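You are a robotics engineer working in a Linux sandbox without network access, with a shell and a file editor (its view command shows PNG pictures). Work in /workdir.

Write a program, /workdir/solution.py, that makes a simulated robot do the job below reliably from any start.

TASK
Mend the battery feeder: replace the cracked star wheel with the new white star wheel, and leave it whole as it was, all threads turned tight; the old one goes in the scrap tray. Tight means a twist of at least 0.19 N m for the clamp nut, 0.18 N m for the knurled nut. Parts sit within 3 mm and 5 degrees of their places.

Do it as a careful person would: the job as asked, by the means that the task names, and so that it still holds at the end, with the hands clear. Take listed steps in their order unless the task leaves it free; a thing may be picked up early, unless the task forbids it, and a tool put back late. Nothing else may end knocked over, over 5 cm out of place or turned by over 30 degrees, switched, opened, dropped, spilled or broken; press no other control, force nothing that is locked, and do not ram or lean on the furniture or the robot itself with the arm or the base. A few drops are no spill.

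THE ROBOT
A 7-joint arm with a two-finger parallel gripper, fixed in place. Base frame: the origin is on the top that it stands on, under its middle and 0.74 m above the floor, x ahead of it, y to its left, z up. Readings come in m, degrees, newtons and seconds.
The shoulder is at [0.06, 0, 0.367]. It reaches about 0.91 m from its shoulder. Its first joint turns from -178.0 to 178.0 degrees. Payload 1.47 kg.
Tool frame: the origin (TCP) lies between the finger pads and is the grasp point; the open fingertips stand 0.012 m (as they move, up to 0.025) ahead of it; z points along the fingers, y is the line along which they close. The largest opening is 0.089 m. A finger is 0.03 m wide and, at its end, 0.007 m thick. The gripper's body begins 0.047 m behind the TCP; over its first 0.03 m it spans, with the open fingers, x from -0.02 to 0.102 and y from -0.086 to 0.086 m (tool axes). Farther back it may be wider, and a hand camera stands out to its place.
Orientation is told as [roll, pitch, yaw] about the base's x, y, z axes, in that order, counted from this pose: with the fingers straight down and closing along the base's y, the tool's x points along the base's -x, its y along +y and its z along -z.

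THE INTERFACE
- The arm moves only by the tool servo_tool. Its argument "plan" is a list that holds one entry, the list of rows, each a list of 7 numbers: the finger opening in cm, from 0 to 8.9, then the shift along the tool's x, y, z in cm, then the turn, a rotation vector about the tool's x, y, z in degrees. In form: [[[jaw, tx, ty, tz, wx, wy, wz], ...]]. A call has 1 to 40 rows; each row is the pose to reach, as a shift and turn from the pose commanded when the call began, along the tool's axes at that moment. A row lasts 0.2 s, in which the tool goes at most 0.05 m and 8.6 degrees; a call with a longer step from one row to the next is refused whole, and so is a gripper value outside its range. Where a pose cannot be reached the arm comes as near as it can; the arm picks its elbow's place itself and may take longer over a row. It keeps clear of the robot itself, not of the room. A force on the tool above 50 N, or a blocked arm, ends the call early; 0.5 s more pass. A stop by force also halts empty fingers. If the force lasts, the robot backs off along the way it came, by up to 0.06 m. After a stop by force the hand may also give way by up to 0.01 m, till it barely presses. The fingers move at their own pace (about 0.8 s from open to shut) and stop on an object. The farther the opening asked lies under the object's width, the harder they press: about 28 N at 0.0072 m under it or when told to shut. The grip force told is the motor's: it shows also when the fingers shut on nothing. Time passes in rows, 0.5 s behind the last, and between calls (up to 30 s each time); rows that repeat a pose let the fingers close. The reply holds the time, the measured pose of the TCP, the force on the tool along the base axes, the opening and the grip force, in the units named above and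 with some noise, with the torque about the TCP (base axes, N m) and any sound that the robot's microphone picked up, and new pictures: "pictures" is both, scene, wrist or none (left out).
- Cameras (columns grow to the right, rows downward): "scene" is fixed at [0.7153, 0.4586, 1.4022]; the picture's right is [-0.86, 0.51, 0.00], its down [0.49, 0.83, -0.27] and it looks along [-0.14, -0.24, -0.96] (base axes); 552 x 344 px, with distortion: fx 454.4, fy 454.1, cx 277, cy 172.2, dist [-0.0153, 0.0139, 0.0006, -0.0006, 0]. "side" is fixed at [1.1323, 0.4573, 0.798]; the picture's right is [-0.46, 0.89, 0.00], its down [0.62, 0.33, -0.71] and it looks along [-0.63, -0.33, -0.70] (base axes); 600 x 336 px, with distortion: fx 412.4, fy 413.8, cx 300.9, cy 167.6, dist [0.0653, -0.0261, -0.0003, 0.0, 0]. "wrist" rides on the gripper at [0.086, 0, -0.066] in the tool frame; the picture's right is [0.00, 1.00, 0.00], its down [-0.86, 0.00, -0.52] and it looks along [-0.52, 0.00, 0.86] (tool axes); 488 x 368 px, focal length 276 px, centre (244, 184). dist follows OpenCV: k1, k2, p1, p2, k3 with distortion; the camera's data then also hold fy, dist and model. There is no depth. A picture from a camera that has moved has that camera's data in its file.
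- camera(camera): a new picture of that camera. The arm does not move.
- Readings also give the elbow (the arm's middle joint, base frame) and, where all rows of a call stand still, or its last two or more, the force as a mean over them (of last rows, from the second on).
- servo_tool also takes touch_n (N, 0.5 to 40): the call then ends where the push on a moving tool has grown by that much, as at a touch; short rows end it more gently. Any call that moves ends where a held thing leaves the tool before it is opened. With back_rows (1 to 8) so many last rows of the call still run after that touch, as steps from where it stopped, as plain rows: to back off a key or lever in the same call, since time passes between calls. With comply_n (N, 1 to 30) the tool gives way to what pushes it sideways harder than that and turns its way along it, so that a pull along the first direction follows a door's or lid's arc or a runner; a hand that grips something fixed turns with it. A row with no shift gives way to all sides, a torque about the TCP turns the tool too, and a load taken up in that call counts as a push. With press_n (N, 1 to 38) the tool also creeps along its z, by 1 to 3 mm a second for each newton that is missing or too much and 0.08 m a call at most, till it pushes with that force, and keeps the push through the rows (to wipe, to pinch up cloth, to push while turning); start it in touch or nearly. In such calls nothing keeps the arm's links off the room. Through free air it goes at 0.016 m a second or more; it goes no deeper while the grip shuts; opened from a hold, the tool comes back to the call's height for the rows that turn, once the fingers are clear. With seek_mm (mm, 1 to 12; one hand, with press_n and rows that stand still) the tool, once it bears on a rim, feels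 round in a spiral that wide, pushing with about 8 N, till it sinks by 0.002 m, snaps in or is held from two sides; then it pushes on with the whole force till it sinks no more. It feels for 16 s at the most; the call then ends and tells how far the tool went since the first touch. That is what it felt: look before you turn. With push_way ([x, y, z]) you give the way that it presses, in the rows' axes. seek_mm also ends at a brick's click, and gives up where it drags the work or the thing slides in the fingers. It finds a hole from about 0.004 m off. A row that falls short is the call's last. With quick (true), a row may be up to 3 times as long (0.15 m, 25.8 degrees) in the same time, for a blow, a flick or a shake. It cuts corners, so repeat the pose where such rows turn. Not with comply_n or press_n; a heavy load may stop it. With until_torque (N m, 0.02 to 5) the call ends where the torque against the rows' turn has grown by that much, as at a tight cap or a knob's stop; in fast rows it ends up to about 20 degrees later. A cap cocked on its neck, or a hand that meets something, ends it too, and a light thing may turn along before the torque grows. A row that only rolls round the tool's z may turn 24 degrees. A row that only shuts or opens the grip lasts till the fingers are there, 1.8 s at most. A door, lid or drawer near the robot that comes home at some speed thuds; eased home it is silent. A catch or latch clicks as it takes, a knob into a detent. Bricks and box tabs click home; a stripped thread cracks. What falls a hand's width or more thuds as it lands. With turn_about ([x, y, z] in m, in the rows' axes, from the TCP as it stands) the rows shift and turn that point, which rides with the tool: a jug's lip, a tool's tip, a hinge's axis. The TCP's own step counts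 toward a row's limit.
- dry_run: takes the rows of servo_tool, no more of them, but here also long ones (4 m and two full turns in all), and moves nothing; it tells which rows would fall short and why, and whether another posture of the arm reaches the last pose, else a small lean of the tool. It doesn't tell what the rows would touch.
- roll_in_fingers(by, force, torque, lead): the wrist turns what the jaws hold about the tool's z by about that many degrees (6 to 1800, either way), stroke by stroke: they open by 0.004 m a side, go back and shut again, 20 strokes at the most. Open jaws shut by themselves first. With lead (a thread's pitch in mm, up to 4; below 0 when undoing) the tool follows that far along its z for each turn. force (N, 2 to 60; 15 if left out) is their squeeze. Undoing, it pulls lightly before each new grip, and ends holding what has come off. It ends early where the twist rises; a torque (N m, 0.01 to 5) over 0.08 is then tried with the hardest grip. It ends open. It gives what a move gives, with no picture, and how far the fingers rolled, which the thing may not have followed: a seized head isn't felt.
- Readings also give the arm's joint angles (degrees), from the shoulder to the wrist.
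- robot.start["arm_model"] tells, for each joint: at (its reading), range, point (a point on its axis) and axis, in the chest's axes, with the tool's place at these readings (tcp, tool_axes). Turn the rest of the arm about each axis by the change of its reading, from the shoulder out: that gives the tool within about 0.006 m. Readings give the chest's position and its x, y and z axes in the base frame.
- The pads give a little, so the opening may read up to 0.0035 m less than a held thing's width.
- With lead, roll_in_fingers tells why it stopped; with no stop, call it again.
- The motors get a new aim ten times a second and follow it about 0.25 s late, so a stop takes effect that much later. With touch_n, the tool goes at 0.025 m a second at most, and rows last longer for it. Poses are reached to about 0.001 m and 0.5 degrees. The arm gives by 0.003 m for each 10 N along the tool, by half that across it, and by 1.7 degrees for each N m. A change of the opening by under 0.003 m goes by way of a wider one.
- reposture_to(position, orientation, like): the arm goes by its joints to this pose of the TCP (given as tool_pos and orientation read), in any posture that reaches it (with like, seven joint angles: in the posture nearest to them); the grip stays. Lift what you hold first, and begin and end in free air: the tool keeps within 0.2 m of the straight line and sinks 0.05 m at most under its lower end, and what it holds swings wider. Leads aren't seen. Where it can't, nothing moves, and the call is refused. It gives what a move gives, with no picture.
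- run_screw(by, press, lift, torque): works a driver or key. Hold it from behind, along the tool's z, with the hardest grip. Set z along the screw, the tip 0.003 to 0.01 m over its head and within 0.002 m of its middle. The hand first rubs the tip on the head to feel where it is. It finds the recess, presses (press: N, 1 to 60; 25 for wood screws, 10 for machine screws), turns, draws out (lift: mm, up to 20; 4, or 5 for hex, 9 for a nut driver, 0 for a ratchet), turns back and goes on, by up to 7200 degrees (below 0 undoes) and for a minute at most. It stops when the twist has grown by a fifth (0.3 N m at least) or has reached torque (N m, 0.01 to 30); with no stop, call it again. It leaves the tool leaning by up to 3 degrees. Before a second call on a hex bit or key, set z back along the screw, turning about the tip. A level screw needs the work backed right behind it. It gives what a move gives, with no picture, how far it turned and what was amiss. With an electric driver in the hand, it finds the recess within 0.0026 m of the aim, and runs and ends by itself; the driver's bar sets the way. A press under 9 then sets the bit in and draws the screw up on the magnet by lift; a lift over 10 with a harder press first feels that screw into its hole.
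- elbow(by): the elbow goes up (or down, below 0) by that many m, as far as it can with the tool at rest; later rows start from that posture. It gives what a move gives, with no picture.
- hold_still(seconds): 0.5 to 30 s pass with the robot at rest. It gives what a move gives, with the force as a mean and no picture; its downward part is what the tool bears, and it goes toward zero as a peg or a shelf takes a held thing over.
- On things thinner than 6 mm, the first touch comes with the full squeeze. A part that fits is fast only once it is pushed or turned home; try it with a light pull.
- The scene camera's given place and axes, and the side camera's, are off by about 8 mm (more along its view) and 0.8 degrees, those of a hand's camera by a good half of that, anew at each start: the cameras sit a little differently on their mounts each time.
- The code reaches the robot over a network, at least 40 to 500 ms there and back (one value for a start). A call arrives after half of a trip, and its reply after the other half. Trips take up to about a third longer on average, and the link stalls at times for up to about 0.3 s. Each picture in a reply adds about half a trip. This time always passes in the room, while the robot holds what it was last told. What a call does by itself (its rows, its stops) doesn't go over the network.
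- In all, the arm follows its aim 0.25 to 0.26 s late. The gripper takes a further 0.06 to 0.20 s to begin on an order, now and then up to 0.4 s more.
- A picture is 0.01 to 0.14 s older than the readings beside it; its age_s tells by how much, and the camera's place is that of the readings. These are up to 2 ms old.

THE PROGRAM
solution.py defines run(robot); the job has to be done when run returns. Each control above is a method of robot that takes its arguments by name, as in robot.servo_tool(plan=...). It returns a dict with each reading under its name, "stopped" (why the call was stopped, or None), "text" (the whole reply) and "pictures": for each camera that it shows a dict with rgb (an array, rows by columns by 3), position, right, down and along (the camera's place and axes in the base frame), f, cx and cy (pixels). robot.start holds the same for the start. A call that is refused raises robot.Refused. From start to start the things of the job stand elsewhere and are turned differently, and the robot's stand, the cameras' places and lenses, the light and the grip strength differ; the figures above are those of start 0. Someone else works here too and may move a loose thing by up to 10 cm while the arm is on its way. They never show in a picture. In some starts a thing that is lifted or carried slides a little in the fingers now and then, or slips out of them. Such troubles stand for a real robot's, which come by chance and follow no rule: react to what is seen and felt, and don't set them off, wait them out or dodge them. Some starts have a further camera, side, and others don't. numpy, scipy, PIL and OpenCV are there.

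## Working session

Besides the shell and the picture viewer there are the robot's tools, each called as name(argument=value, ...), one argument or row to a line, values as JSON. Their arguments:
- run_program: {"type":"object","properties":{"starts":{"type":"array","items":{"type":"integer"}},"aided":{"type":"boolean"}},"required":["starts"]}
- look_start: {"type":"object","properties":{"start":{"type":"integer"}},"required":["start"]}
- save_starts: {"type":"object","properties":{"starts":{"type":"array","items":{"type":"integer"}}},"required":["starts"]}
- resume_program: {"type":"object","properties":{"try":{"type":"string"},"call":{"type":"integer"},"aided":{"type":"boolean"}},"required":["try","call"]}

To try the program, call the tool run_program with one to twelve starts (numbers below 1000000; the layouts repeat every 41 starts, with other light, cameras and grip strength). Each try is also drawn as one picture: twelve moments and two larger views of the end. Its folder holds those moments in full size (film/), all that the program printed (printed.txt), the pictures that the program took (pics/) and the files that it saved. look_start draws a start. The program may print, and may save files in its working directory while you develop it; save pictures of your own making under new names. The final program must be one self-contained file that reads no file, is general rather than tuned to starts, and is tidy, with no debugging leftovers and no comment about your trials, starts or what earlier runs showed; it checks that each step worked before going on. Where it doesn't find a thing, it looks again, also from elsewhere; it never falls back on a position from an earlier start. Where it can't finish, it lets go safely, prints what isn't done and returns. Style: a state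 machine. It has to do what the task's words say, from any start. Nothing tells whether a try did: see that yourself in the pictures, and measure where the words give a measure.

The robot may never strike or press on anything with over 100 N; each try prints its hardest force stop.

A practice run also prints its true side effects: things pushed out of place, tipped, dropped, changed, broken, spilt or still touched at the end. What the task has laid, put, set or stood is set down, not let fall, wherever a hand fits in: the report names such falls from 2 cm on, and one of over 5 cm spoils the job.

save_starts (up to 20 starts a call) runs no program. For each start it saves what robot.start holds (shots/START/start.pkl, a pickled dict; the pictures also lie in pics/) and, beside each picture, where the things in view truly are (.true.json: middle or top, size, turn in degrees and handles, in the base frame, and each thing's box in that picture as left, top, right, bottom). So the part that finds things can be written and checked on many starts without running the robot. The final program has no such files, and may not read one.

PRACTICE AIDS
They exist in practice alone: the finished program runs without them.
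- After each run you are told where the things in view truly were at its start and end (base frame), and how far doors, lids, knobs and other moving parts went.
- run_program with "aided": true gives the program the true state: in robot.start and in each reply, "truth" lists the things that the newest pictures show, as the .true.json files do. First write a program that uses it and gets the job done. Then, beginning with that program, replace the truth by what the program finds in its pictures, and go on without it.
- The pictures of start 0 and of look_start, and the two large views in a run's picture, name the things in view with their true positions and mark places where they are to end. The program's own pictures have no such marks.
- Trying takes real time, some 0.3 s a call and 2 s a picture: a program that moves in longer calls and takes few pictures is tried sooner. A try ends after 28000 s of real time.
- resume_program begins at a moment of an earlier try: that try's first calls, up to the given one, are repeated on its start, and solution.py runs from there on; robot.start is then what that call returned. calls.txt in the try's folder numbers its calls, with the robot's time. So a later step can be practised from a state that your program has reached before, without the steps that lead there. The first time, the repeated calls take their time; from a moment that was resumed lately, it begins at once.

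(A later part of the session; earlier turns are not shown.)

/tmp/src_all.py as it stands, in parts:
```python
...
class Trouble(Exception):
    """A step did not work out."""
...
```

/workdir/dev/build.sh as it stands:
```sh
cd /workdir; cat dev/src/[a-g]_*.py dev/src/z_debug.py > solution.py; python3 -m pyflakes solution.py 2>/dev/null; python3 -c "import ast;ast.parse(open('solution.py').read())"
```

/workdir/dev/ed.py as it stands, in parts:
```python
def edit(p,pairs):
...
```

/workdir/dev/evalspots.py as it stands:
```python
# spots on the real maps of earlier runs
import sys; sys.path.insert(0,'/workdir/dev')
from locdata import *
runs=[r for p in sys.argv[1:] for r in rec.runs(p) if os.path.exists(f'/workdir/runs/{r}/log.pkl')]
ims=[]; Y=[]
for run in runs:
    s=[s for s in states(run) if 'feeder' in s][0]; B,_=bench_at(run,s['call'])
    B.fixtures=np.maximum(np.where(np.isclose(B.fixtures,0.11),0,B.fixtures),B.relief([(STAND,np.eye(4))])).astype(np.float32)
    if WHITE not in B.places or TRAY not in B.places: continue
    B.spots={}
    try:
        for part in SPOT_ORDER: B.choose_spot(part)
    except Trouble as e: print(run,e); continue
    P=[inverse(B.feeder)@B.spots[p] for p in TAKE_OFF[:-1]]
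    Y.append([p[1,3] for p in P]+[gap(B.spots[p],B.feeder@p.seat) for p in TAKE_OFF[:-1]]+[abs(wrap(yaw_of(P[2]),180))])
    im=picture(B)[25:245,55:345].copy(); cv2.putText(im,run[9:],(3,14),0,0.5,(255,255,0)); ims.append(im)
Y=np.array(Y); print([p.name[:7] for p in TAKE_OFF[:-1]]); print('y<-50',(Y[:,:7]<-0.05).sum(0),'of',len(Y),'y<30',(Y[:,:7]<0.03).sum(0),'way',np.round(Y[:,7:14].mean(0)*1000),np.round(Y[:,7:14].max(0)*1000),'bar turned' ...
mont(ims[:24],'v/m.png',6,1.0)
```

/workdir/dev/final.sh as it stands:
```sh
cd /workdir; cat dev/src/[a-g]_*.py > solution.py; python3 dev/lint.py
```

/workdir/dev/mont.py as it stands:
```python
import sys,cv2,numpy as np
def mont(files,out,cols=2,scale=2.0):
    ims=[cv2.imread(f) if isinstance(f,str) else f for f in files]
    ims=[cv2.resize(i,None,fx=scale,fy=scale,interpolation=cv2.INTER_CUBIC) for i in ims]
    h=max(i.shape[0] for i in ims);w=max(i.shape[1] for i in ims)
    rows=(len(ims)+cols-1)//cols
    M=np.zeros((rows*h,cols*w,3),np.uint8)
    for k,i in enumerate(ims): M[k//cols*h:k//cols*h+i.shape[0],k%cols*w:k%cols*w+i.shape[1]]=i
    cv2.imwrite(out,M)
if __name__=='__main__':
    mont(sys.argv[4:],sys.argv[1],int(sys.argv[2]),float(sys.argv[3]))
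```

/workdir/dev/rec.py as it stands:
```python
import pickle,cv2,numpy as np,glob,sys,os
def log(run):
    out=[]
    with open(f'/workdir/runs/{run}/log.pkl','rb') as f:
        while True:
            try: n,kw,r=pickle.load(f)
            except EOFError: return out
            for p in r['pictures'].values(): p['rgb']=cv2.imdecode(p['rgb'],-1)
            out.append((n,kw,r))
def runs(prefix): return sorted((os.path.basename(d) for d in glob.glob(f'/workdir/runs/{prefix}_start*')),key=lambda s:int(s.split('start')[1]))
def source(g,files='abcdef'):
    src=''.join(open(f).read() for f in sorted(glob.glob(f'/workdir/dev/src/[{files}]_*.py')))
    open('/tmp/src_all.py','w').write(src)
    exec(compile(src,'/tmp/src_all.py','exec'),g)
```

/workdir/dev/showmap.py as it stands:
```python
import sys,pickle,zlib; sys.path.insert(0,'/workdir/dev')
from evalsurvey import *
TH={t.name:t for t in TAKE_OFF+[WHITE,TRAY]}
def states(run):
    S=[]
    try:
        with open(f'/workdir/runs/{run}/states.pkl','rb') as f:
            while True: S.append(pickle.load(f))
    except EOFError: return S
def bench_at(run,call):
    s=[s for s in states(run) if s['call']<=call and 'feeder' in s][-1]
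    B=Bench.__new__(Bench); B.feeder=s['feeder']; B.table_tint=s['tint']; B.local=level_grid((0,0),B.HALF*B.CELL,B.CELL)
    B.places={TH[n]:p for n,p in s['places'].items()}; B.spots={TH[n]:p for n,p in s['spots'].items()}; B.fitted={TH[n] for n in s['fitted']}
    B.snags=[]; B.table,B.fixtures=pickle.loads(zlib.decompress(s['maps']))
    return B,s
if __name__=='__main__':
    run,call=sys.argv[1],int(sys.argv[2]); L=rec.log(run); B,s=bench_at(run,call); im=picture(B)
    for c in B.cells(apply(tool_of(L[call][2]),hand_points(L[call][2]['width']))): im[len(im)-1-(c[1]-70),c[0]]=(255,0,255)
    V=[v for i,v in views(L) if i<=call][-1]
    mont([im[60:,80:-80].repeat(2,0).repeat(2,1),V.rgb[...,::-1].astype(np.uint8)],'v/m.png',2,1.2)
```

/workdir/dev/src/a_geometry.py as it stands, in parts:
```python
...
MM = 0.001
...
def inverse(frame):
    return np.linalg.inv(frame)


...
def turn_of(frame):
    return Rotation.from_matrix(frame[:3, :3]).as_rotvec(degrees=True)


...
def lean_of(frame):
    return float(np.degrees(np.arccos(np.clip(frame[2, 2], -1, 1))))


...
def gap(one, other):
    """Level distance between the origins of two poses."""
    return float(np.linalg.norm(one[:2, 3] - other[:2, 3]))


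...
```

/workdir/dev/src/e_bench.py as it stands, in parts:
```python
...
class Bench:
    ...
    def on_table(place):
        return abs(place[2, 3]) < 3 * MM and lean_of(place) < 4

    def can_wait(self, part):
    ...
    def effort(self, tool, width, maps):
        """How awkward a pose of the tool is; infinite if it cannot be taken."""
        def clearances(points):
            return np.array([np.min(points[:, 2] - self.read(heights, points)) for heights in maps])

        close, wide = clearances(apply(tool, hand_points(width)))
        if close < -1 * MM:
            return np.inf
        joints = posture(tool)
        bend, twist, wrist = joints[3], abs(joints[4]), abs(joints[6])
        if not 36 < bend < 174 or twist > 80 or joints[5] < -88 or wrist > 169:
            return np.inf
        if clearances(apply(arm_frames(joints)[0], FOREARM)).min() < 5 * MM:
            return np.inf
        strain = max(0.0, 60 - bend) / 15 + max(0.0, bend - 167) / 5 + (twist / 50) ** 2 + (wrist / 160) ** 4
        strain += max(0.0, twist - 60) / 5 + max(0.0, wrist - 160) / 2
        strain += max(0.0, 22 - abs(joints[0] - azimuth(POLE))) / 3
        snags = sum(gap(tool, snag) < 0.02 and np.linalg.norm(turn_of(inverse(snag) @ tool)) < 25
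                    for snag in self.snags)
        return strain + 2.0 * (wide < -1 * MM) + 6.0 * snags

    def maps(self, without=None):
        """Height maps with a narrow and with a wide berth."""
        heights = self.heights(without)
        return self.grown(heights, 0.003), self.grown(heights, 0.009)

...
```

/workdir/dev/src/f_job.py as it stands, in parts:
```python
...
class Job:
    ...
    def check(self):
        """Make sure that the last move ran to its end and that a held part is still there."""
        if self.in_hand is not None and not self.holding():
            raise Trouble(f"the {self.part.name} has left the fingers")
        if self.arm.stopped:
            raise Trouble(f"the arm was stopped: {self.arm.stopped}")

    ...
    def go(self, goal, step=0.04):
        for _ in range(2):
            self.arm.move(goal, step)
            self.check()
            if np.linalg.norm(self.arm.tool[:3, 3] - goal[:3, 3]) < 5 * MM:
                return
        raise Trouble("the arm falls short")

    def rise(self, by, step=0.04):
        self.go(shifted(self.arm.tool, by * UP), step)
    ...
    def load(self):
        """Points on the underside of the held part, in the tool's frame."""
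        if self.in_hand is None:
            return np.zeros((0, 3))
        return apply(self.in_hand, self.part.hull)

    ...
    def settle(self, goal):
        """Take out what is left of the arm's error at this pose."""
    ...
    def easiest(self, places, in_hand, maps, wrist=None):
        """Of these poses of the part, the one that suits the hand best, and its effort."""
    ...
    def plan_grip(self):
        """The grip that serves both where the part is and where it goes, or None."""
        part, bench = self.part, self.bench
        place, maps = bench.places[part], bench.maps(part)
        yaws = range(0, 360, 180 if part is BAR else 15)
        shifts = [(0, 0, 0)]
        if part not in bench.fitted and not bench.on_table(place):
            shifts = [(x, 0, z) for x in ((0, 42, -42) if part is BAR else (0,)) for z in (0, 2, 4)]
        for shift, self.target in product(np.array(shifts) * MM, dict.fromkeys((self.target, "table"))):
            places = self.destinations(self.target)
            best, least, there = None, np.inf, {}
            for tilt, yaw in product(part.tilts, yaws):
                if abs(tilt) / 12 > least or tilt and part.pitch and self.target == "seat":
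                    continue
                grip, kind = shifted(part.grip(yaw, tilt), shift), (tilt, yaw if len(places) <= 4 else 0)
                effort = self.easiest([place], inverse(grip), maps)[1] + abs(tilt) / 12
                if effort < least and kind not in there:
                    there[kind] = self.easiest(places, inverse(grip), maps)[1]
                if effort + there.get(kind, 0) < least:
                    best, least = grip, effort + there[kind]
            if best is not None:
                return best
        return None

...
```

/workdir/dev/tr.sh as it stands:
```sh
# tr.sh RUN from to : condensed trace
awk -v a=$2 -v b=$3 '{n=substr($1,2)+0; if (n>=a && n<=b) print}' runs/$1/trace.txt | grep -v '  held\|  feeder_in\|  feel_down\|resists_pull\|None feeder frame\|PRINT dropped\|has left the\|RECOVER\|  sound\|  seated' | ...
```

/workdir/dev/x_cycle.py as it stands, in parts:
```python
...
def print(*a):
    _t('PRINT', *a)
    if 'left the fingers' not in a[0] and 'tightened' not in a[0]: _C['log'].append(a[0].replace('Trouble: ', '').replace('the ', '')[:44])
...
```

```bash
cd /workdir; cat > /tmp/e1.py <<'E'
import sys; sys.path.insert(0,'/workdir/dev')
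from ed import edit
edit('e_bench.py',[("return abs(place[2, 3]) < 3 * MM and lean_of(place) < 4\n","return abs(place[2, 3]) < 3.5 * MM and lean_of(place) < 8\n"),
(("        snags = sum(gap(tool, snag)","    def maps(self"),'''        return strain + 2.0 * (wide < -1 * MM) + 6.0 * self.snagged(tool)

    def snagged(self, tool):
        """How often the arm has failed to reach a pose like this."""
        return sum(gap(tool, snag) < 0.02 and np.linalg.norm(turn_of(inverse(snag) @ tool)) < 25
                   for snag in self.snags)

''')])
edit('f_job.py',[("""            self.check()
        self.settle(goal)

    def foot""","""            self.check()
            self.settle(goal)
            if self.arm.reading["contact_force"][2] > 4:
                raise Trouble(f"the fingers bear on something beside the {self.part.name}")

    def foot"""),
("""                effort = self.easiest([place], inverse(grip), maps)[1] + abs(tilt) / 12
""","""                if part not in bench.fitted and bench.snagged(place @ grip):
                    continue
                effort = self.easiest([place], inverse(grip), maps)[1] + abs(tilt) / 12
""")])
E
python3 /tmp/e1.py; grep -n "def gap" -A4 dev/src/a_geometry.py; cat > /tmp/t3.py <<'E'
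import sys,pickle,os; sys.path.insert(0,'/workdir/dev')
import rec, numpy as np
F=[]
for p in ('032','033','037','039','040','041'):
  for run in rec.runs(p):
    fn=f'/workdir/runs/{run}/log.pkl'
    if not os.path.exists(fn): continue
    L=[]
    with open(fn,'rb') as f:
        while True:
            try: n,kw,r=pickle.load(f); r.pop('pictures'); L.append((n,kw,r))
            except EOFError: break
    for i in range(2,len(L)-5):
        n,kw,r=L[i]
        if kw.get('touch_n')==6:
            j=i+1
            while j<len(L) and L[j][0]=='servo_tool' and L[j][1]['plan'][0][0][0]>0 and j<i+5: j+=1
            F.append((L[j-1][2]['contact_force'][2],run,j,L[j-1][2]['width']))
F.sort(reverse=True); print(len(F),F[:8])
E
python3 /tmp/t3.py; python3 dev/evalspots.py 024 032 033
```

```text
71:def gap(one, other):
72-    """Level distance between the origins of two poses."""
73-    return float(np.linalg.norm(one[:2, 3] - other[:2, 3]))
74-
75-
541 [(12.9, '041_start3', 31, 0.0634), (6.6, '041_start3', 163, 0.0628), (1.6, '039_start31', 235, 0.0618), (1.5, '039_start30', 165, 0.0616), (1.3, '033_start91', 200, 0.0521), (1.3, '033_start115', 237, 0.0501), (1.2, '039_start7', 322, 0.062), (1.2, '039_start4', 183, 0.0616)]
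['right k', 'left kn', 'guard b', 'clamp n', 'clamp d', 'blue st', 'spacer']
y<-50 [ 0  1  1  0 36 27  0] of 36 y<30 [ 2  1  1  0 36 35  0] way [188. 199. 147. 201. 137. 234. 225.] [265. 260. 203. 246. 293. 250. 260.] bar turned 2
```

View /workdir/v/m.png

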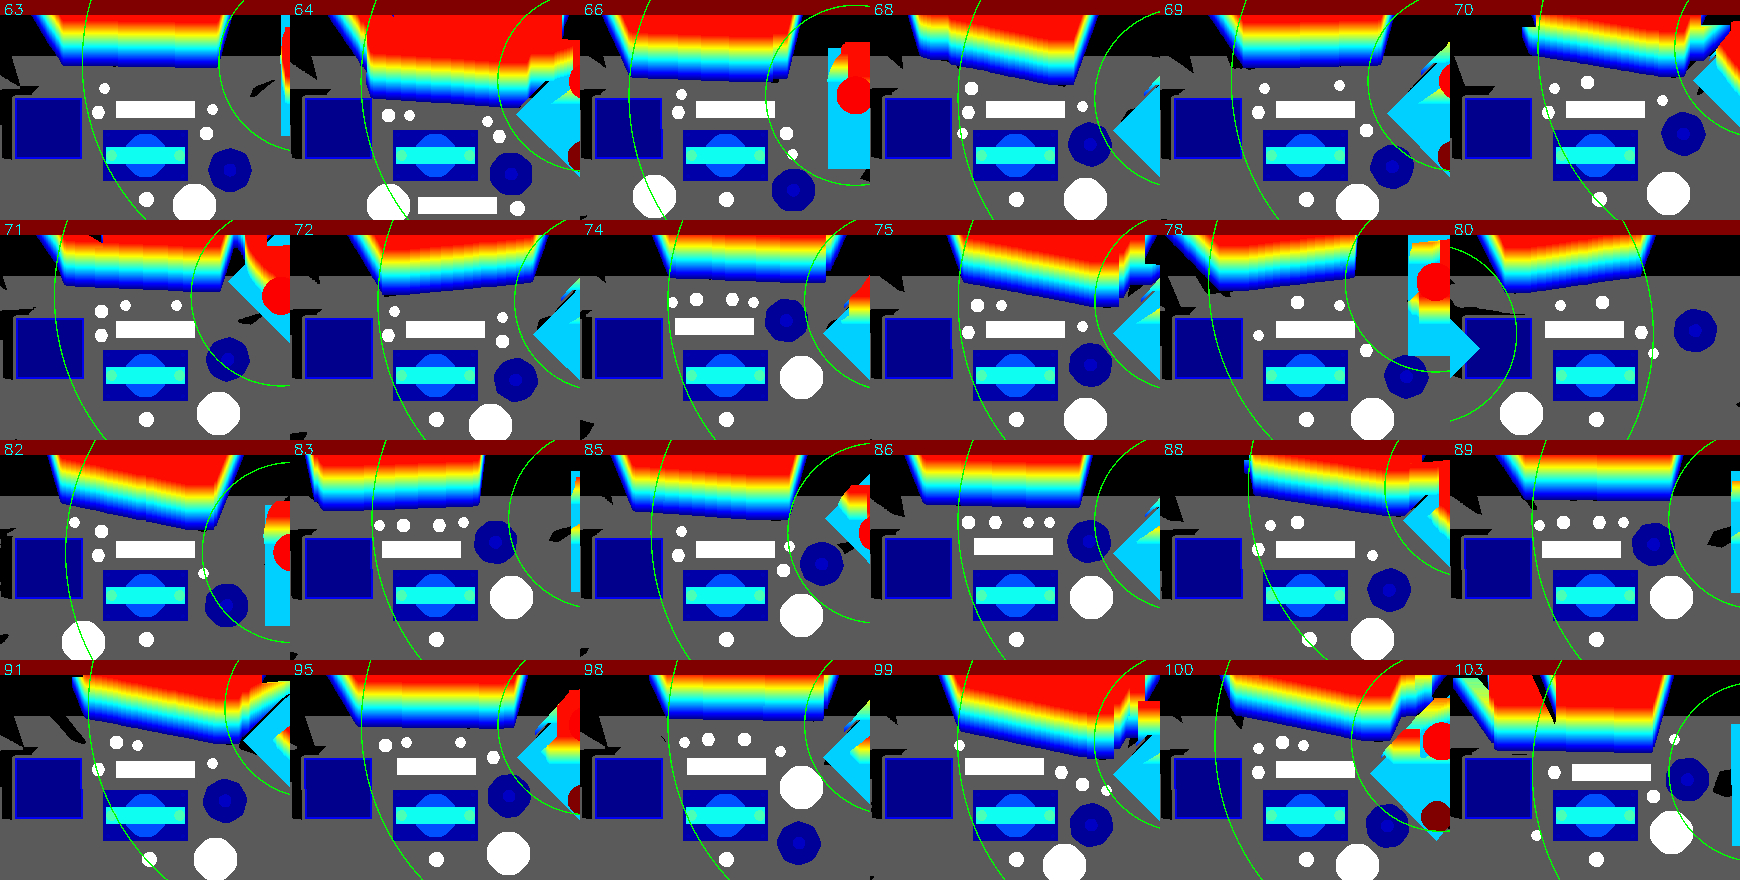

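```bash
cd /workdir; sh dev/final.sh | grep -v swing_o; sh dev/build.sh && echo built
```

```text
2055 lines
built
```

run_program(
  starts=[1239,1234,1243,1261,1253,1269,1233,1251,1260,1247,1255,1264],
)

```text
start 1239: the program ran to its end; ended at 997 s after 500 calls; force stops 0; side effects: none; picture: runs/042_start1239/film.png
truly, at the start (base frame, m): star wheel middle [0.053, 0.387, 0.011], turned -15.0 degrees; star wheel middle [0.191, 0.587, 0.069], turned -135.0 degrees; clamp disc middle [0.191, 0.587, 0.085], turned -135.0 degrees; guard bar middle [0.191, 0.587, 0.12], turned -135.0 degrees; knurled nut middle [0.263, 0.659, 0.134], turned -135.0 degrees; knurled nut middle [0.119, 0.515, 0.134], turned -135.0 degrees; cracked star wheel middle [0.191, 0.587, 0.031], turned -135.0 degrees; scrap tray top [0.452, 0.736, 0.004], turned -135.0 degrees; leaflet middle [0.385, 0.298, 0.133], turned -146.0 degrees
truly, at the end (base frame, m): star wheel middle [0.191, 0.587, 0.031], turned -47.0 degrees; star wheel middle [0.191, 0.587, 0.069], turned -135.0 degrees; clamp disc middle [0.19, 0.587, 0.085], turned -131.0 degrees; guard bar middle [0.19, 0.588, 0.12], turned -135.0 degrees; clamp nut middle [0.191, 0.587, 0.102], turned -122.0 degrees; knurled nut middle [0.263, 0.659, 0.134], turned 177.0 degrees; knurled nut middle [0.119, 0.515, 0.134], turned 95.0 degrees; cracked star wheel middle [0.45, 0.727, 0.015], turned -165.0 degrees; scrap tray top [0.452, 0.736, 0.004], turned -135.0 degrees; leaflet middle [0.385, 0.298, 0.133], turned -146.0 degrees; scrap tray middle [0.452, 0.736, 0.018], turned -135.0 degrees
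[360] The clamp nut is tightened to 0.31 N m.
[438] The left knurled nut is tightened to 0.33 N m.
[493] The right knurled nut is tightened to 0.31 N m.
[500] The feeder is mended and the cracked star wheel is in the scrap tray.

start 1234: the program ran to its end; ended at 936 s after 498 calls; force stops 0; side effects: none; picture: runs/042_start1234/film.png
truly, at the start (base frame, m): star wheel middle [0.22, 0.245, 0.011], turned 56.0 degrees; star wheel middle [0.261, 0.516, 0.069], turned -135.0 degrees; clamp disc middle [0.261, 0.516, 0.085], turned -135.0 degrees; guard bar middle [0.261, 0.516, 0.12], turned -135.0 degrees; knurled nut middle [0.334, 0.588, 0.134], turned -135.0 degrees; knurled nut middle [0.189, 0.444, 0.134], turned -135.0 degrees; cracked star wheel middle [0.261, 0.516, 0.031], turned -135.0 degrees; scrap tray top [0.523, 0.665, 0.004], turned -135.0 degrees
truly, at the end (base frame, m): star wheel middle [0.261, 0.516, 0.031], turned 45.0 degrees; star wheel middle [0.261, 0.517, 0.069], turned -135.0 degrees; clamp disc middle [0.262, 0.517, 0.085], turned -150.0 degrees; guard bar middle [0.262, 0.517, 0.12], turned -135.0 degrees; knurled nut middle [0.334, 0.588, 0.134], turned 160.0 degrees; knurled nut middle [0.189, 0.444, 0.134], turned 129.0 degrees; cracked star wheel middle [0.524, 0.666, 0.015], turned 105.0 degrees; scrap tray top [0.523, 0.665, 0.004], turned -135.0 degrees; scrap tray middle [0.523, 0.665, 0.018], turned -135.0 degrees; leaflet middle [0.544, 0.288, 0.133], turned -136.0 degrees
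[357] The clamp nut is tightened to 0.34 N m.
[438] The left knurled nut is tightened to 0.32 N m.
[491] The right knurled nut is tightened to 0.32 N m.
[498] The feeder is mended and the cracked star wheel is in the scrap tray.

start 1243: the program ran to its end; ended at 1003 s after 496 calls; force stops 0; side effects: none; picture: runs/042_start1243/film.png
truly, at the start (base frame, m): star wheel middle [0.076, 0.319, 0.011], turned -130.0 degrees; star wheel middle [0.191, 0.516, 0.069], turned -135.0 degrees; clamp disc middle [0.191, 0.516, 0.085], turned -135.0 degrees; guard bar middle [0.191, 0.516, 0.12], turned -135.0 degrees; clamp nut middle [0.191, 0.516, 0.102], turned -135.0 degrees; knurled nut middle [0.263, 0.588, 0.134], turned -135.0 degrees; knurled nut middle [0.119, 0.444, 0.134], turned -135.0 degrees; cracked star wheel middle [0.191, 0.516, 0.031], turned -135.0 degrees; scrap tray top [0.452, 0.665, 0.004], turned -135.0 degrees
truly, at the end (base frame, m): star wheel middle [0.191, 0.517, 0.031], turned -135.0 degrees; star wheel middle [0.191, 0.516, 0.069], turned -135.0 degrees; clamp disc middle [0.191, 0.517, 0.085], turned -134.0 degrees; guard bar middle [0.191, 0.517, 0.12], turned -135.0 degrees; clamp nut middle [0.191, 0.516, 0.102], turned -74.0 degrees; knurled nut middle [0.263, 0.588, 0.134], turned 173.0 degrees; knurled nut middle [0.119, 0.444, 0.134], turned 128.0 degrees; cracked star wheel middle [0.453, 0.666, 0.015], turned -150.0 degrees; scrap tray top [0.452, 0.665, 0.004], turned -135.0 degrees; scrap tray middle [0.452, 0.665, 0.018], turned -135.0 degrees; leaflet middle [0.441, 0.262, 0.133], turned -136.0 degrees
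[362] The clamp nut is tightened to 0.30 N m.
[435] The left knurled nut is tightened to 0.33 N m.
[489] The right knurled nut is tightened to 0.36 N m.
[496] The feeder is mended and the cracked star wheel is in the scrap tray.

start 1261: the program ran to its end; ended at 1059 s after 510 calls; force stops 0; side effects: none; picture: runs/042_start1261/film.png
truly, at the start (base frame, m): star wheel middle [0.082, 0.356, 0.011], turned -124.0 degrees; star wheel middle [0.262, 0.516, 0.069], turned -135.0 degrees; clamp disc middle [0.262, 0.516, 0.085], turned -135.0 degrees; guard bar middle [0.262, 0.516, 0.12], turned -135.0 degrees; knurled nut middle [0.334, 0.588, 0.134], turned -135.0 degrees; knurled nut middle [0.19, 0.444, 0.134], turned -135.0 degrees; cracked star wheel middle [0.262, 0.516, 0.031], turned -135.0 degrees; scrap tray top [0.523, 0.665, 0.004], turned -135.0 degrees
truly, at the end (base frame, m): star wheel middle [0.262, 0.516, 0.031], turned -135.0 degrees; star wheel middle [0.261, 0.516, 0.069], turned -135.0 degrees; clamp disc middle [0.262, 0.516, 0.085], turned -135.0 degrees; guard bar middle [0.262, 0.517, 0.12], turned -135.0 degrees; knurled nut middle [0.334, 0.588, 0.134], turned 152.0 degrees; knurled nut middle [0.19, 0.444, 0.134], turned 128.0 degrees; cracked star wheel middle [0.523, 0.666, 0.015], turned 105.0 degrees; scrap tray top [0.523, 0.665, 0.004], turned -135.0 degrees; scrap tray middle [0.523, 0.665, 0.018], turned -135.0 degrees; leaflet middle [0.475, 0.235, 0.133], turned -130.0 degrees
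[370] The clamp nut is tightened to 0.30 N m.
[448] The left knurled nut is tightened to 0.32 N m.
[503] The right knurled nut is tightened to 0.30 N m.
[510] The feeder is mended and the cracked star wheel is in the scrap tray.

start 1253: the program ran to its end; ended at 743 s after 406 calls; force stops 0; side effects: none; picture: runs/042_start1253/film.png
truly, at the start (base frame, m): star wheel middle [0.026, 0.36, 0.011], turned -90.0 degrees; star wheel middle [0.226, 0.481, 0.069], turned -135.0 degrees; clamp disc middle [0.226, 0.481, 0.085], turned -135.0 degrees; guard bar middle [0.226, 0.481, 0.12], turned -135.0 degrees; knurled nut middle [0.298, 0.553, 0.134], turned -135.0 degrees; knurled nut middle [0.154, 0.409, 0.134], turned -135.0 degrees; cracked star wheel middle [0.226, 0.481, 0.031], turned -135.0 degrees; scrap tray top [0.488, 0.63, 0.004], turned -135.0 degrees; leaflet middle [0.37, 0.271, 0.133], turned -139.0 degrees
truly, at the end (base frame, m): star wheel middle [0.226, 0.481, 0.031], turned -135.0 degrees; star wheel middle [0.226, 0.481, 0.069], turned -135.0 degrees; clamp disc middle [-0.034, 0.355, 0.005], turned -90.0 degrees; guard bar middle [0.074, 0.541, 0.005], turned -135.0 degrees; clamp nut middle [0.169, 0.293, 0.011], turned 42.0 degrees; knurled nut middle [0.366, 0.452, 0.01], turned -55.0 degrees; knurled nut middle [0.111, 0.299, 0.01], turned 20.0 degrees; cracked star wheel middle [0.488, 0.63, 0.015], turned -152.0 degrees; scrap tray top [0.488, 0.63, 0.004], turned -135.0 degrees; scrap tray middle [0.488, 0.63, 0.018], turned -135.0 degrees; leaflet middle [0.37, 0.271, 0.133], turned -139.0 degrees
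[312] Trouble: the fingers did not get the clamp disc.
[356] Trouble: the clamp disc is not to be seen.
[401] Trouble: the clamp disc is not to be seen.
[406] Not done: the clamp disc is not in place; the clamp nut is not in place; the guard bar is not in place; the le

start 1269: the program ran to its end; ended at 1016 s after 504 calls; force stops 0; side effects: none; picture: runs/042_start1269/film.png
truly, at the start (base frame, m): star wheel middle [0.639, -0.562, 0.011], turned -11.0 degrees; star wheel middle [0.332, -0.445, 0.069], turned -45.0 degrees; clamp disc middle [0.332, -0.445, 0.085], turned -45.0 degrees; guard bar middle [0.332, -0.445, 0.12], turned -45.0 degrees; knurled nut middle [0.26, -0.373, 0.134], turned -45.0 degrees; knurled nut middle [0.404, -0.518, 0.134], turned -45.0 degrees; cracked star wheel middle [0.332, -0.445, 0.031], turned -45.0 degrees; scrap tray top [0.184, -0.184, 0.004], turned -45.0 degrees; scrap tray middle [0.184, -0.184, 0.018], turned -45.0 degrees
truly, at the end (base frame, m): star wheel middle [0.333, -0.446, 0.031], turned -135.0 degrees; star wheel middle [0.333, -0.446, 0.069], turned -45.0 degrees; clamp disc middle [0.333, -0.446, 0.085], turned -45.0 degrees; guard bar middle [0.333, -0.446, 0.12], turned -45.0 degrees; knurled nut middle [0.26, -0.373, 0.134], turned 165.0 degrees; knurled nut middle [0.404, -0.518, 0.134], turned -161.0 degrees; cracked star wheel middle [0.19, -0.192, 0.015], turned -75.0 degrees; scrap tray top [0.184, -0.184, 0.004], turned -45.0 degrees; scrap tray middle [0.184, -0.184, 0.018], turned -45.0 degrees; leaflet middle [0.556, -0.15, 0.133], turned -37.0 degrees
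[367] The clamp nut is tightened to 0.31 N m.
[442] The left knurled nut is tightened to 0.31 N m.
[496] The right knurled nut is tightened to 0.34 N m.
[503] The feeder is mended and the cracked star wheel is in the scrap tray.

start 1233: the program ran to its end; ended at 1059 s after 527 calls; force stops 0; side effects: none; picture: runs/042_start1233/film.png
truly, at the start (base frame, m): star wheel middle [0.246, -0.054, 0.011], turned -72.0 degrees; star wheel middle [0.516, -0.191, 0.069], turned 135.0 degrees; clamp disc middle [0.516, -0.191, 0.085], turned 135.0 degrees; guard bar middle [0.516, -0.191, 0.12], turned 135.0 degrees; knurled nut middle [0.588, -0.263, 0.134], turned 135.0 degrees; knurled nut middle [0.444, -0.119, 0.134], turned 135.0 degrees; cracked star wheel middle [0.516, -0.191, 0.031], turned 135.0 degrees; scrap tray top [0.665, -0.452, 0.004], turned 135.0 degrees
truly, at the end (base frame, m): star wheel middle [0.516, -0.19, 0.031], turned -45.0 degrees; star wheel middle [0.516, -0.191, 0.069], turned 135.0 degrees; clamp disc middle [0.517, -0.191, 0.085], turned 138.0 degrees; guard bar middle [0.516, -0.191, 0.12], turned 135.0 degrees; knurled nut middle [0.588, -0.263, 0.134], turned 51.0 degrees; knurled nut middle [0.444, -0.119, 0.134], turned 64.0 degrees; cracked star wheel middle [0.667, -0.456, 0.015], turned 118.0 degrees; scrap tray top [0.665, -0.452, 0.004], turned 135.0 degrees; scrap tray middle [0.665, -0.452, 0.018], turned 135.0 degrees; leaflet middle [0.308, -0.45, 0.133], turned 131.0 degrees
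[229] Trouble: the cracked star wheel has left the fingers.
[388] The clamp nut is tightened to 0.34 N m.
[470] The left knurled nut is tightened to 0.35 N m.
[520] The right knurled nut is tightened to 0.31 N m.
[527] The feeder is mended and the cracked star wheel is in the scrap tray.

start 1251: the program ran to its end; ended at 969 s after 500 calls; force stops 0; side effects: none; picture: runs/042_start1251/film.png
truly, at the start (base frame, m): star wheel middle [0.274, 0.022, 0.011], turned -134.0 degrees; star wheel middle [0.55, 0.13, 0.069], turned 180.0 degrees; clamp disc middle [0.55, 0.13, 0.085], turned 180.0 degrees; guard bar middle [0.55, 0.13, 0.12], turned 180.0 degrees; knurled nut middle [0.652, 0.13, 0.134], turned 180.0 degrees; knurled nut middle [0.448, 0.13, 0.134], turned 180.0 degrees; cracked star wheel middle [0.55, 0.13, 0.031], turned 180.0 degrees; scrap tray top [0.84, 0.05, 0.004], turned 180.0 degrees; leaflet middle [0.609, -0.156, 0.133], turned 179.0 degrees
truly, at the end (base frame, m): star wheel middle [0.55, 0.13, 0.031], turned -90.0 degrees; star wheel middle [0.55, 0.13, 0.069], turned -180.0 degrees; clamp disc middle [0.55, 0.129, 0.085], turned 165.0 degrees; guard bar middle [0.551, 0.13, 0.12], turned 180.0 degrees; clamp nut middle [0.55, 0.13, 0.102], turned -90.0 degrees; knurled nut middle [0.652, 0.13, 0.134], turned 95.0 degrees; knurled nut middle [0.448, 0.13, 0.134], turned 33.0 degrees; cracked star wheel middle [0.841, 0.05, 0.015], turned 45.0 degrees; scrap tray top [0.84, 0.05, 0.004], turned 180.0 degrees; leaflet middle [0.609, -0.156, 0.133], turned 179.0 degrees; scrap tray middle [0.84, 0.05, 0.018], turned 180.0 degrees
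[360] The clamp nut is tightened to 0.31 N m.
[436] The left knurled nut is tightened to 0.38 N m.
[493] The right knurled nut is tightened to 0.30 N m.
[500] The feeder is mended and the cracked star wheel is in the scrap tray.

start 1260: the program ran to its end; ended at 980 s after 512 calls; force stops 0; side effects: none; picture: runs/042_start1260/film.png
truly, at the start (base frame, m): star wheel middle [0.309, 0.021, 0.011], turned -27.0 degrees; star wheel middle [0.516, -0.12, 0.069], turned 135.0 degrees; clamp disc middle [0.516, -0.12, 0.085], turned 135.0 degrees; guard bar middle [0.516, -0.12, 0.12], turned 135.0 degrees; clamp nut middle [0.516, -0.12, 0.102], turned 135.0 degrees; knurled nut middle [0.588, -0.192, 0.134], turned 135.0 degrees; knurled nut middle [0.444, -0.048, 0.134], turned 135.0 degrees; cracked star wheel middle [0.516, -0.12, 0.031], turned 135.0 degrees; scrap tray top [0.665, -0.382, 0.004], turned 135.0 degrees; leaflet middle [0.27, -0.373, 0.133], turned 132.0 degrees
truly, at the end (base frame, m): star wheel middle [0.516, -0.12, 0.031], turned -45.0 degrees; star wheel middle [0.516, -0.12, 0.069], turned 135.0 degrees; clamp disc middle [0.517, -0.12, 0.085], turned 119.0 degrees; guard bar middle [0.516, -0.121, 0.12], turned 135.0 degrees; knurled nut middle [0.588, -0.192, 0.134], turned 80.0 degrees; knurled nut middle [0.444, -0.048, 0.134], turned 63.0 degrees; cracked star wheel middle [0.664, -0.383, 0.015], turned 120.0 degrees; scrap tray top [0.665, -0.382, 0.004], turned 135.0 degrees; scrap tray middle [0.665, -0.382, 0.018], turned 135.0 degrees; leaflet middle [0.27, -0.373, 0.133], turned 132.0 degrees
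[367] The clamp nut is tightened to 0.31 N m.
[446] The left knurled nut is tightened to 0.37 N m.
[505] The right knurled nut is tightened to 0.33 N m.
[512] The feeder is mended and the cracked star wheel is in the scrap tray.

start 1247: the program ran to its end; ended at 1000 s after 494 calls; force stops 0; side effects: none; picture: runs/042_start1247/film.png
truly, at the start (base frame, m): star wheel middle [0.08, 0.376, 0.011], turned -126.0 degrees; star wheel middle [0.261, 0.516, 0.069], turned -135.0 degrees; clamp disc middle [0.261, 0.516, 0.085], turned -135.0 degrees; guard bar middle [0.261, 0.516, 0.12], turned -135.0 degrees; knurled nut middle [0.334, 0.588, 0.134], turned -135.0 degrees; knurled nut middle [0.189, 0.444, 0.134], turned -135.0 degrees; cracked star wheel middle [0.261, 0.516, 0.031], turned -135.0 degrees; scrap tray top [0.523, 0.665, 0.004], turned -135.0 degrees; leaflet middle [0.415, 0.247, 0.133], turned -147.0 degrees
truly, at the end (base frame, m): star wheel middle [0.261, 0.516, 0.031], turned -135.0 degrees; star wheel middle [0.262, 0.517, 0.069], turned -136.0 degrees; clamp disc middle [0.262, 0.516, 0.085], turned -150.0 degrees; guard bar middle [0.262, 0.516, 0.12], turned -135.0 degrees; knurled nut middle [0.334, 0.588, 0.134], turned 143.0 degrees; knurled nut middle [0.189, 0.444, 0.134], turned 75.0 degrees; cracked star wheel middle [0.525, 0.667, 0.015], turned 105.0 degrees; scrap tray top [0.523, 0.665, 0.004], turned -135.0 degrees; scrap tray middle [0.523, 0.665, 0.018], turned -135.0 degrees; leaflet middle [0.415, 0.247, 0.133], turned -147.0 degrees
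[366] The clamp nut is tightened to 0.31 N m.
[439] The left knurled nut is tightened to 0.31 N m.
[487] The right knurled nut is tightened to 0.31 N m.
[494] The feeder is mended and the cracked star wheel is in the scrap tray.

start 1255: the program ran to its end; ended at 1137 s after 514 calls; force stops 0; side effects: none; picture: runs/042_start1255/film.png
truly, at the start (base frame, m): star wheel middle [0.246, 0.284, 0.011], turned 90.0 degrees; star wheel middle [0.45, 0.18, 0.069], turned 180.0 degrees; clamp disc middle [0.45, 0.18, 0.085], turned 180.0 degrees; guard bar middle [0.45, 0.18, 0.12], turned 180.0 degrees; clamp nut middle [0.45, 0.18, 0.102], turned 180.0 degrees; knurled nut middle [0.552, 0.18, 0.134], turned -180.0 degrees; knurled nut middle [0.348, 0.18, 0.134], turned 180.0 degrees; cracked star wheel middle [0.45, 0.18, 0.031], turned 180.0 degrees; scrap tray top [0.74, 0.1, 0.004], turned -180.0 degrees
truly, at the end (base frame, m): star wheel middle [0.45, 0.18, 0.031], turned 90.0 degrees; star wheel middle [0.45, 0.18, 0.069], turned -180.0 degrees; clamp disc middle [0.45, 0.181, 0.085], turned 163.0 degrees; guard bar middle [0.451, 0.18, 0.12], turned 180.0 degrees; clamp nut middle [0.45, 0.18, 0.102], turned -89.0 degrees; knurled nut middle [0.552, 0.18, 0.134], turned 93.0 degrees; knurled nut middle [0.348, 0.18, 0.134], turned 101.0 degrees; cracked star wheel middle [0.74, 0.101, 0.015], turned 150.0 degrees; scrap tray top [0.74, 0.1, 0.004], turned 180.0 degrees; scrap tray middle [0.74, 0.1, 0.018], turned 180.0 degrees; leaflet middle [0.498, -0.139, 0.133], turned 178.0 degrees
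[371] The clamp nut is tightened to 0.30 N m.
[449] The left knurled nut is tightened to 0.32 N m.
[507] The right knurled nut is tightened to 0.33 N m.
[514] The feeder is mended and the cracked star wheel is in the scrap tray.

start 1264: the program ran to its end; ended at 979 s after 519 calls; force stops 0; side effects: none; picture: runs/042_start1264/film.png
truly, at the start (base frame, m): star wheel middle [0.124, 0.335, 0.011], turned 39.0 degrees; star wheel middle [0.261, 0.516, 0.069], turned -135.0 degrees; clamp disc middle [0.261, 0.516, 0.085], turned -135.0 degrees; guard bar middle [0.261, 0.516, 0.12], turned -135.0 degrees; clamp nut middle [0.261, 0.516, 0.102], turned -135.0 degrees; knurled nut middle [0.334, 0.588, 0.134], turned -135.0 degrees; knurled nut middle [0.189, 0.444, 0.134], turned -135.0 degrees; cracked star wheel middle [0.261, 0.516, 0.031], turned -135.0 degrees; scrap tray top [0.523, 0.665, 0.004], turned -135.0 degrees; leaflet middle [0.431, 0.216, 0.133], turned -146.0 degrees
truly, at the end (base frame, m): star wheel middle [0.262, 0.516, 0.031], turned 45.0 degrees; star wheel middle [0.261, 0.517, 0.069], turned -135.0 degrees; clamp disc middle [0.262, 0.516, 0.085], turned -141.0 degrees; guard bar middle [0.262, 0.516, 0.12], turned -135.0 degrees; clamp nut middle [0.261, 0.516, 0.102], turned -121.0 degrees; knurled nut middle [0.334, 0.588, 0.134], turned 165.0 degrees; knurled nut middle [0.189, 0.444, 0.134], turned 131.0 degrees; cracked star wheel middle [0.524, 0.665, 0.015], turned 108.0 degrees; scrap tray top [0.523, 0.665, 0.004], turned -135.0 degrees; scrap tray middle [0.523, 0.665, 0.018], turned -135.0 degrees; leaflet middle [0.431, 0.216, 0.133], turned -146.0 degrees
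[246] Trouble: the fingers did not get the white star wheel.
[384] The clamp nut is tightened to 0.30 N m.
[461] The left knurled nut is tightened to 0.31 N m.
[512] The right knurled nut is tightened to 0.30 N m.
[519] The feeder is mended and the cracked star wheel is in the scrap tray.
```

```bash
cd /workdir; sh dev/tr.sh 042_start1253 165 410 | head -60; python3 dev/showmap.py 042_start1253 312
```

```text
[167] PUT_DOWN clamp disc table
[177]   spot clamp disc [-53, 438, 0] y0.0 l0.0 sup 0.86
[177] PICK_UP blue  table
[187] PUT_DOWN blue  table
[196]   spot blue  [219, 687, 0] y45.5 l0.0 sup 0.82
[196] PICK_UP spacer table
[207] PUT_DOWN spacer table
[216]   spot spacer [409, 496, 0] y-0.0 l0.0 sup 0.85
[219]   spot scrap tray [488, 630, 0] y44.9 l0.0 sup 0.74
[219] PICK_UP cracked  tray
[229] PUT_DOWN cracked  tray
[238]   spot cracked  [488, 630, 4] y27.5 l0.0 sup 0.92
[238] PICK_UP white  seat
[242]   spot white  [26, 360, 0] y-0.4 l0.0 sup 0.86
[249] FIT white  seat
[260] PICK_UP spacer seat
[264]   spot spacer [409, 496, 0] y-0.0 l0.0 sup 0.87
[271] FIT spacer seat
[283] PICK_UP blue  seat
[287]   spot blue  [220, 687, 0] y45.5 l0.0 sup 0.79
[292] FIT blue  seat
[303] PICK_UP clamp disc seat
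[306]   spot clamp disc [-52, 439, 0] y0.0 l0.0 sup 0.77
[312] PRINT Trouble: the fingers did not get the clamp disc.
[314] SEARCH clamp disc seat
[356] PRINT Trouble: the clamp disc is not to be seen.
[357] SEARCH clamp disc seat
[401] PRINT Trouble: the clamp disc is not to be seen.
[404] GIVE_UP clamp disc seat
[406] PRINT Not done: the clamp disc is not in place; the clamp nut is not in place; the guard bar is not in place; the left nut is not in place; the 
```

View /workdir/runs/042_start1253/film.png

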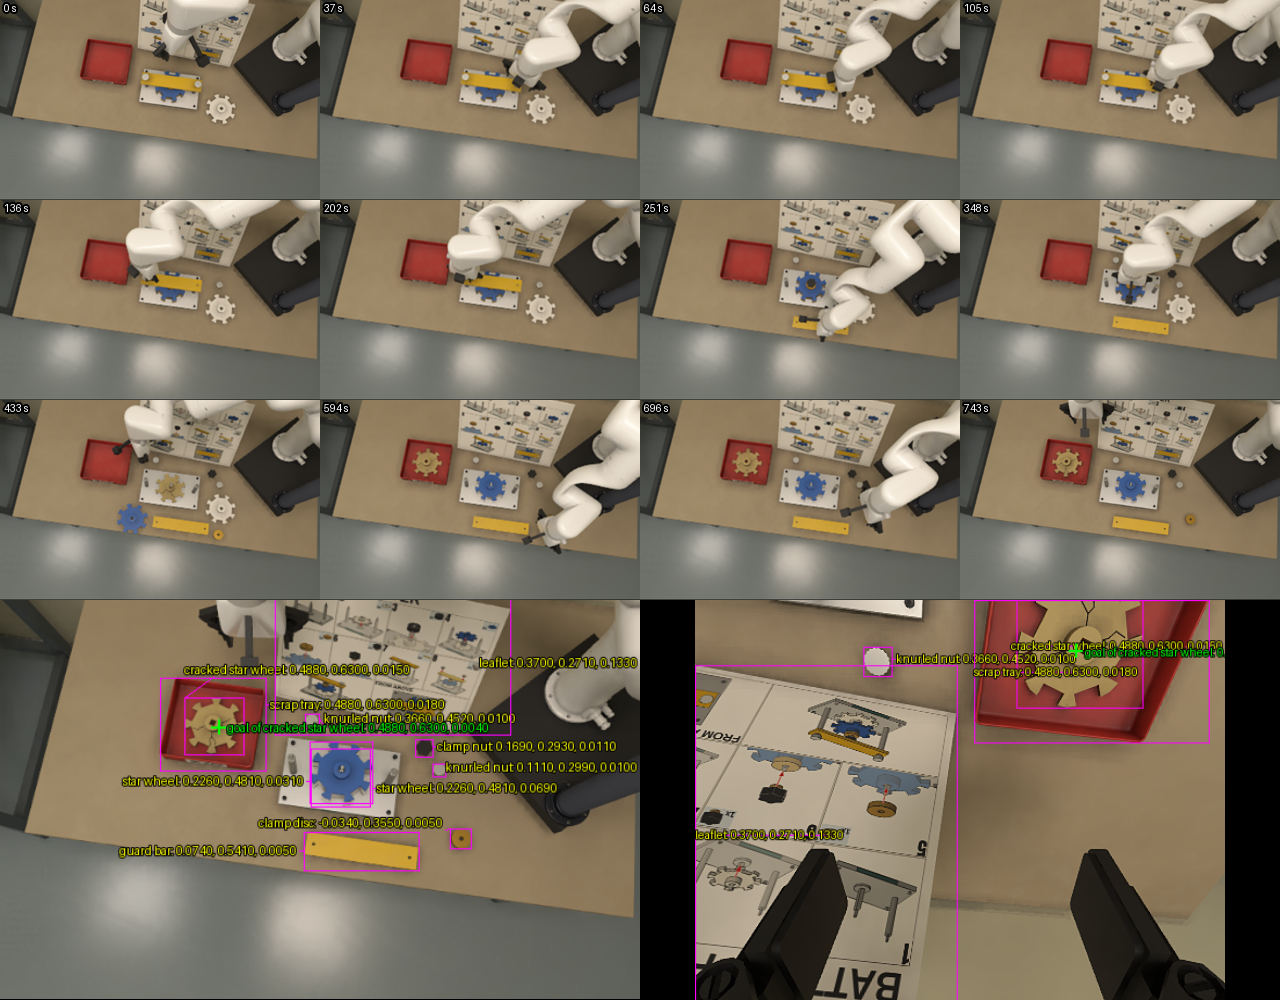

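```bash
cd /workdir; awk '{n=substr($1,2)+0; if (n>=303) print}' runs/042_start1253/trace.txt | cut -c1-140; cat dev/straydata.py | cut -c1-200; python3 - <<'E'
import sys; sys.path.insert(0,'/workdir/dev')
import rec, numpy as np
from mont import mont
L=rec.log('042_start1253')
idx=[i for i,r in enumerate(L) if 'wrist' in r[2]['pictures'] and 313<i<357]
for i in idx: print(i,L[i][2]['tool_pos'],L[i][2]['orientation'][2],round(L[i][2]['joint angles'][0]))
mont([L[i][2]['pictures']['wrist']['rgb'][...,::-1].copy() for i in idx[:12]],'v/m.png',4,0.9)
E
```

```text
[303 576s]   seated blue star wheel [-0.5, -0.3, 0.0] y-0.1 l0.0 sup 0.89
[303 576s] PICK_UP clamp disc seat
[306 580s]   spot clamp disc [-52.7, 439.0, 0.0] y0.0 l0.0 sup 0.77
[312 588s] PRINT Trouble: the fingers did not get the clamp disc.
[312 588s] RECOVER clamp disc seat
[314 591s] SEARCH clamp disc seat
[320 601s]   locate clamp disc near [-53.0, 439.0, 5.0] None feeder frame None sup 0.40
[356 664s] PRINT Trouble: the clamp disc is not to be seen.
[356 664s] RECOVER clamp disc seat
[357 665s] SEARCH clamp disc seat
[364 676s]   locate clamp disc near [-53.0, 439.0, 5.0] None feeder frame None sup 0.40
[401 738s] PRINT Trouble: the clamp disc is not to be seen.
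[404 738s] GIVE_UP clamp disc seat
[406 743s] PRINT Not done: the clamp disc is not in place; the clamp nut is not in place; the guard bar is not in place; the left knurled nu
import sys,pickle,glob,os; sys.path.insert(0,'/workdir/dev')
from showmap import *
def samples(prefixes=('021',)):
    out=[]
    for pre in prefixes:
      for run in rec.runs(pre):
        f=f'/workdir/runs/{run}/samples.pkl'
        if not os.path.exists(f): continue
        L=rec.log(run); fh=open(f,'rb')
        while True:
            try: s=pickle.load(fh)
            except EOFError: break
            B,st=bench_at(run,s['far'][0]); part=TH[s['part']]; B.places.pop(part,None)
            def view(i):
                r=L[i][2]; v=View(r['pictures']['wrist'],tool_of(r),r['width']); v.set_mount(st['mount']); return v
            s.update(run=run,bench=B,part=part,farv=[view(i) for i in s['far']],closev=[view(i) for i in s['close']])
            out.append(s)
    return out
def crop(v,c,half,size=150,im=None):
    p=v.project(np.array(c,float)); h=half*v.focal[0]/np.linalg.norm(v.eye-c)
    k=size/(2*h); M=np.array([[k,0,size/2-k*p[0]],[0,k,size/2-k*p[1]]])
    return cv2.warpAffine((v.rgb[...,::-1] if im is None else im).astype(np.uint8),M,(size,size),flags=cv2.INTER_CUBIC)
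if __name__=='__main__':
    S=samples(); ims=[]
    for s in S:
        if s['part'].radius>0.03: continue
        for v in s['closev'][:3:2]:
            ims.append(crop(v,s['truth']['centre'],0.036,120)); cv2.putText(ims[-1],f"{s['truth']['tilt']}",(2,12),0,.45,(0,255,0))
            m=v.rgb[...,::-1].copy(); m[s['bench'].coloured(s['part'],v.smooth)]=(0,255,0); m[s['bench'].coloured(DISC,v.smooth)]=(255,0,255)
            ims.append(crop(v,s['truth']['centre'],0.036,120,m))
    print(len(S),len(ims)); mont(ims,'v/m.png',12,1.0)
316 [-0.0537, 0.4365, 0.1093] -105.5 101
318 [-0.0507, 0.4368, 0.1091] -46.0 106
320 [-0.0549, 0.4384, 0.1092] -165.2 105
322 [0.004, 0.4531, 0.24] -172.8 99
324 [0.0144, 0.3688, 0.2297] -172.8 98
326 [-0.0372, 0.495, 0.2398] -109.2 98
328 [0.0162, 0.3683, 0.3302] 126.7 95
330 [0.0305, 0.3169, 0.2401] 125.4 92
332 [0.0496, 0.3712, 0.2396] -178.5 96
334 [0.2263, 0.5254, 0.2398] 162.4 72
336 [0.2076, 0.5809, 0.2397] -134.3 75
339 [0.2837, 0.1998, 0.3302] -168.1 40
342 [0.2216, 0.2529, 0.2412] -92.4 57
344 [0.3799, 0.3963, 0.24] -98.7 52
347 [0.4614, 0.3698, 0.3301] -167.3 45
350 [0.3191, 0.5797, 0.2376] 95.8 66
352 [0.2724, 0.5994, 0.2401] 40.3 69
354 [0.4741, 0.4827, 0.24] 19.5 48
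356 [0.4556, 0.498, 0.2399] -38.5 51
```

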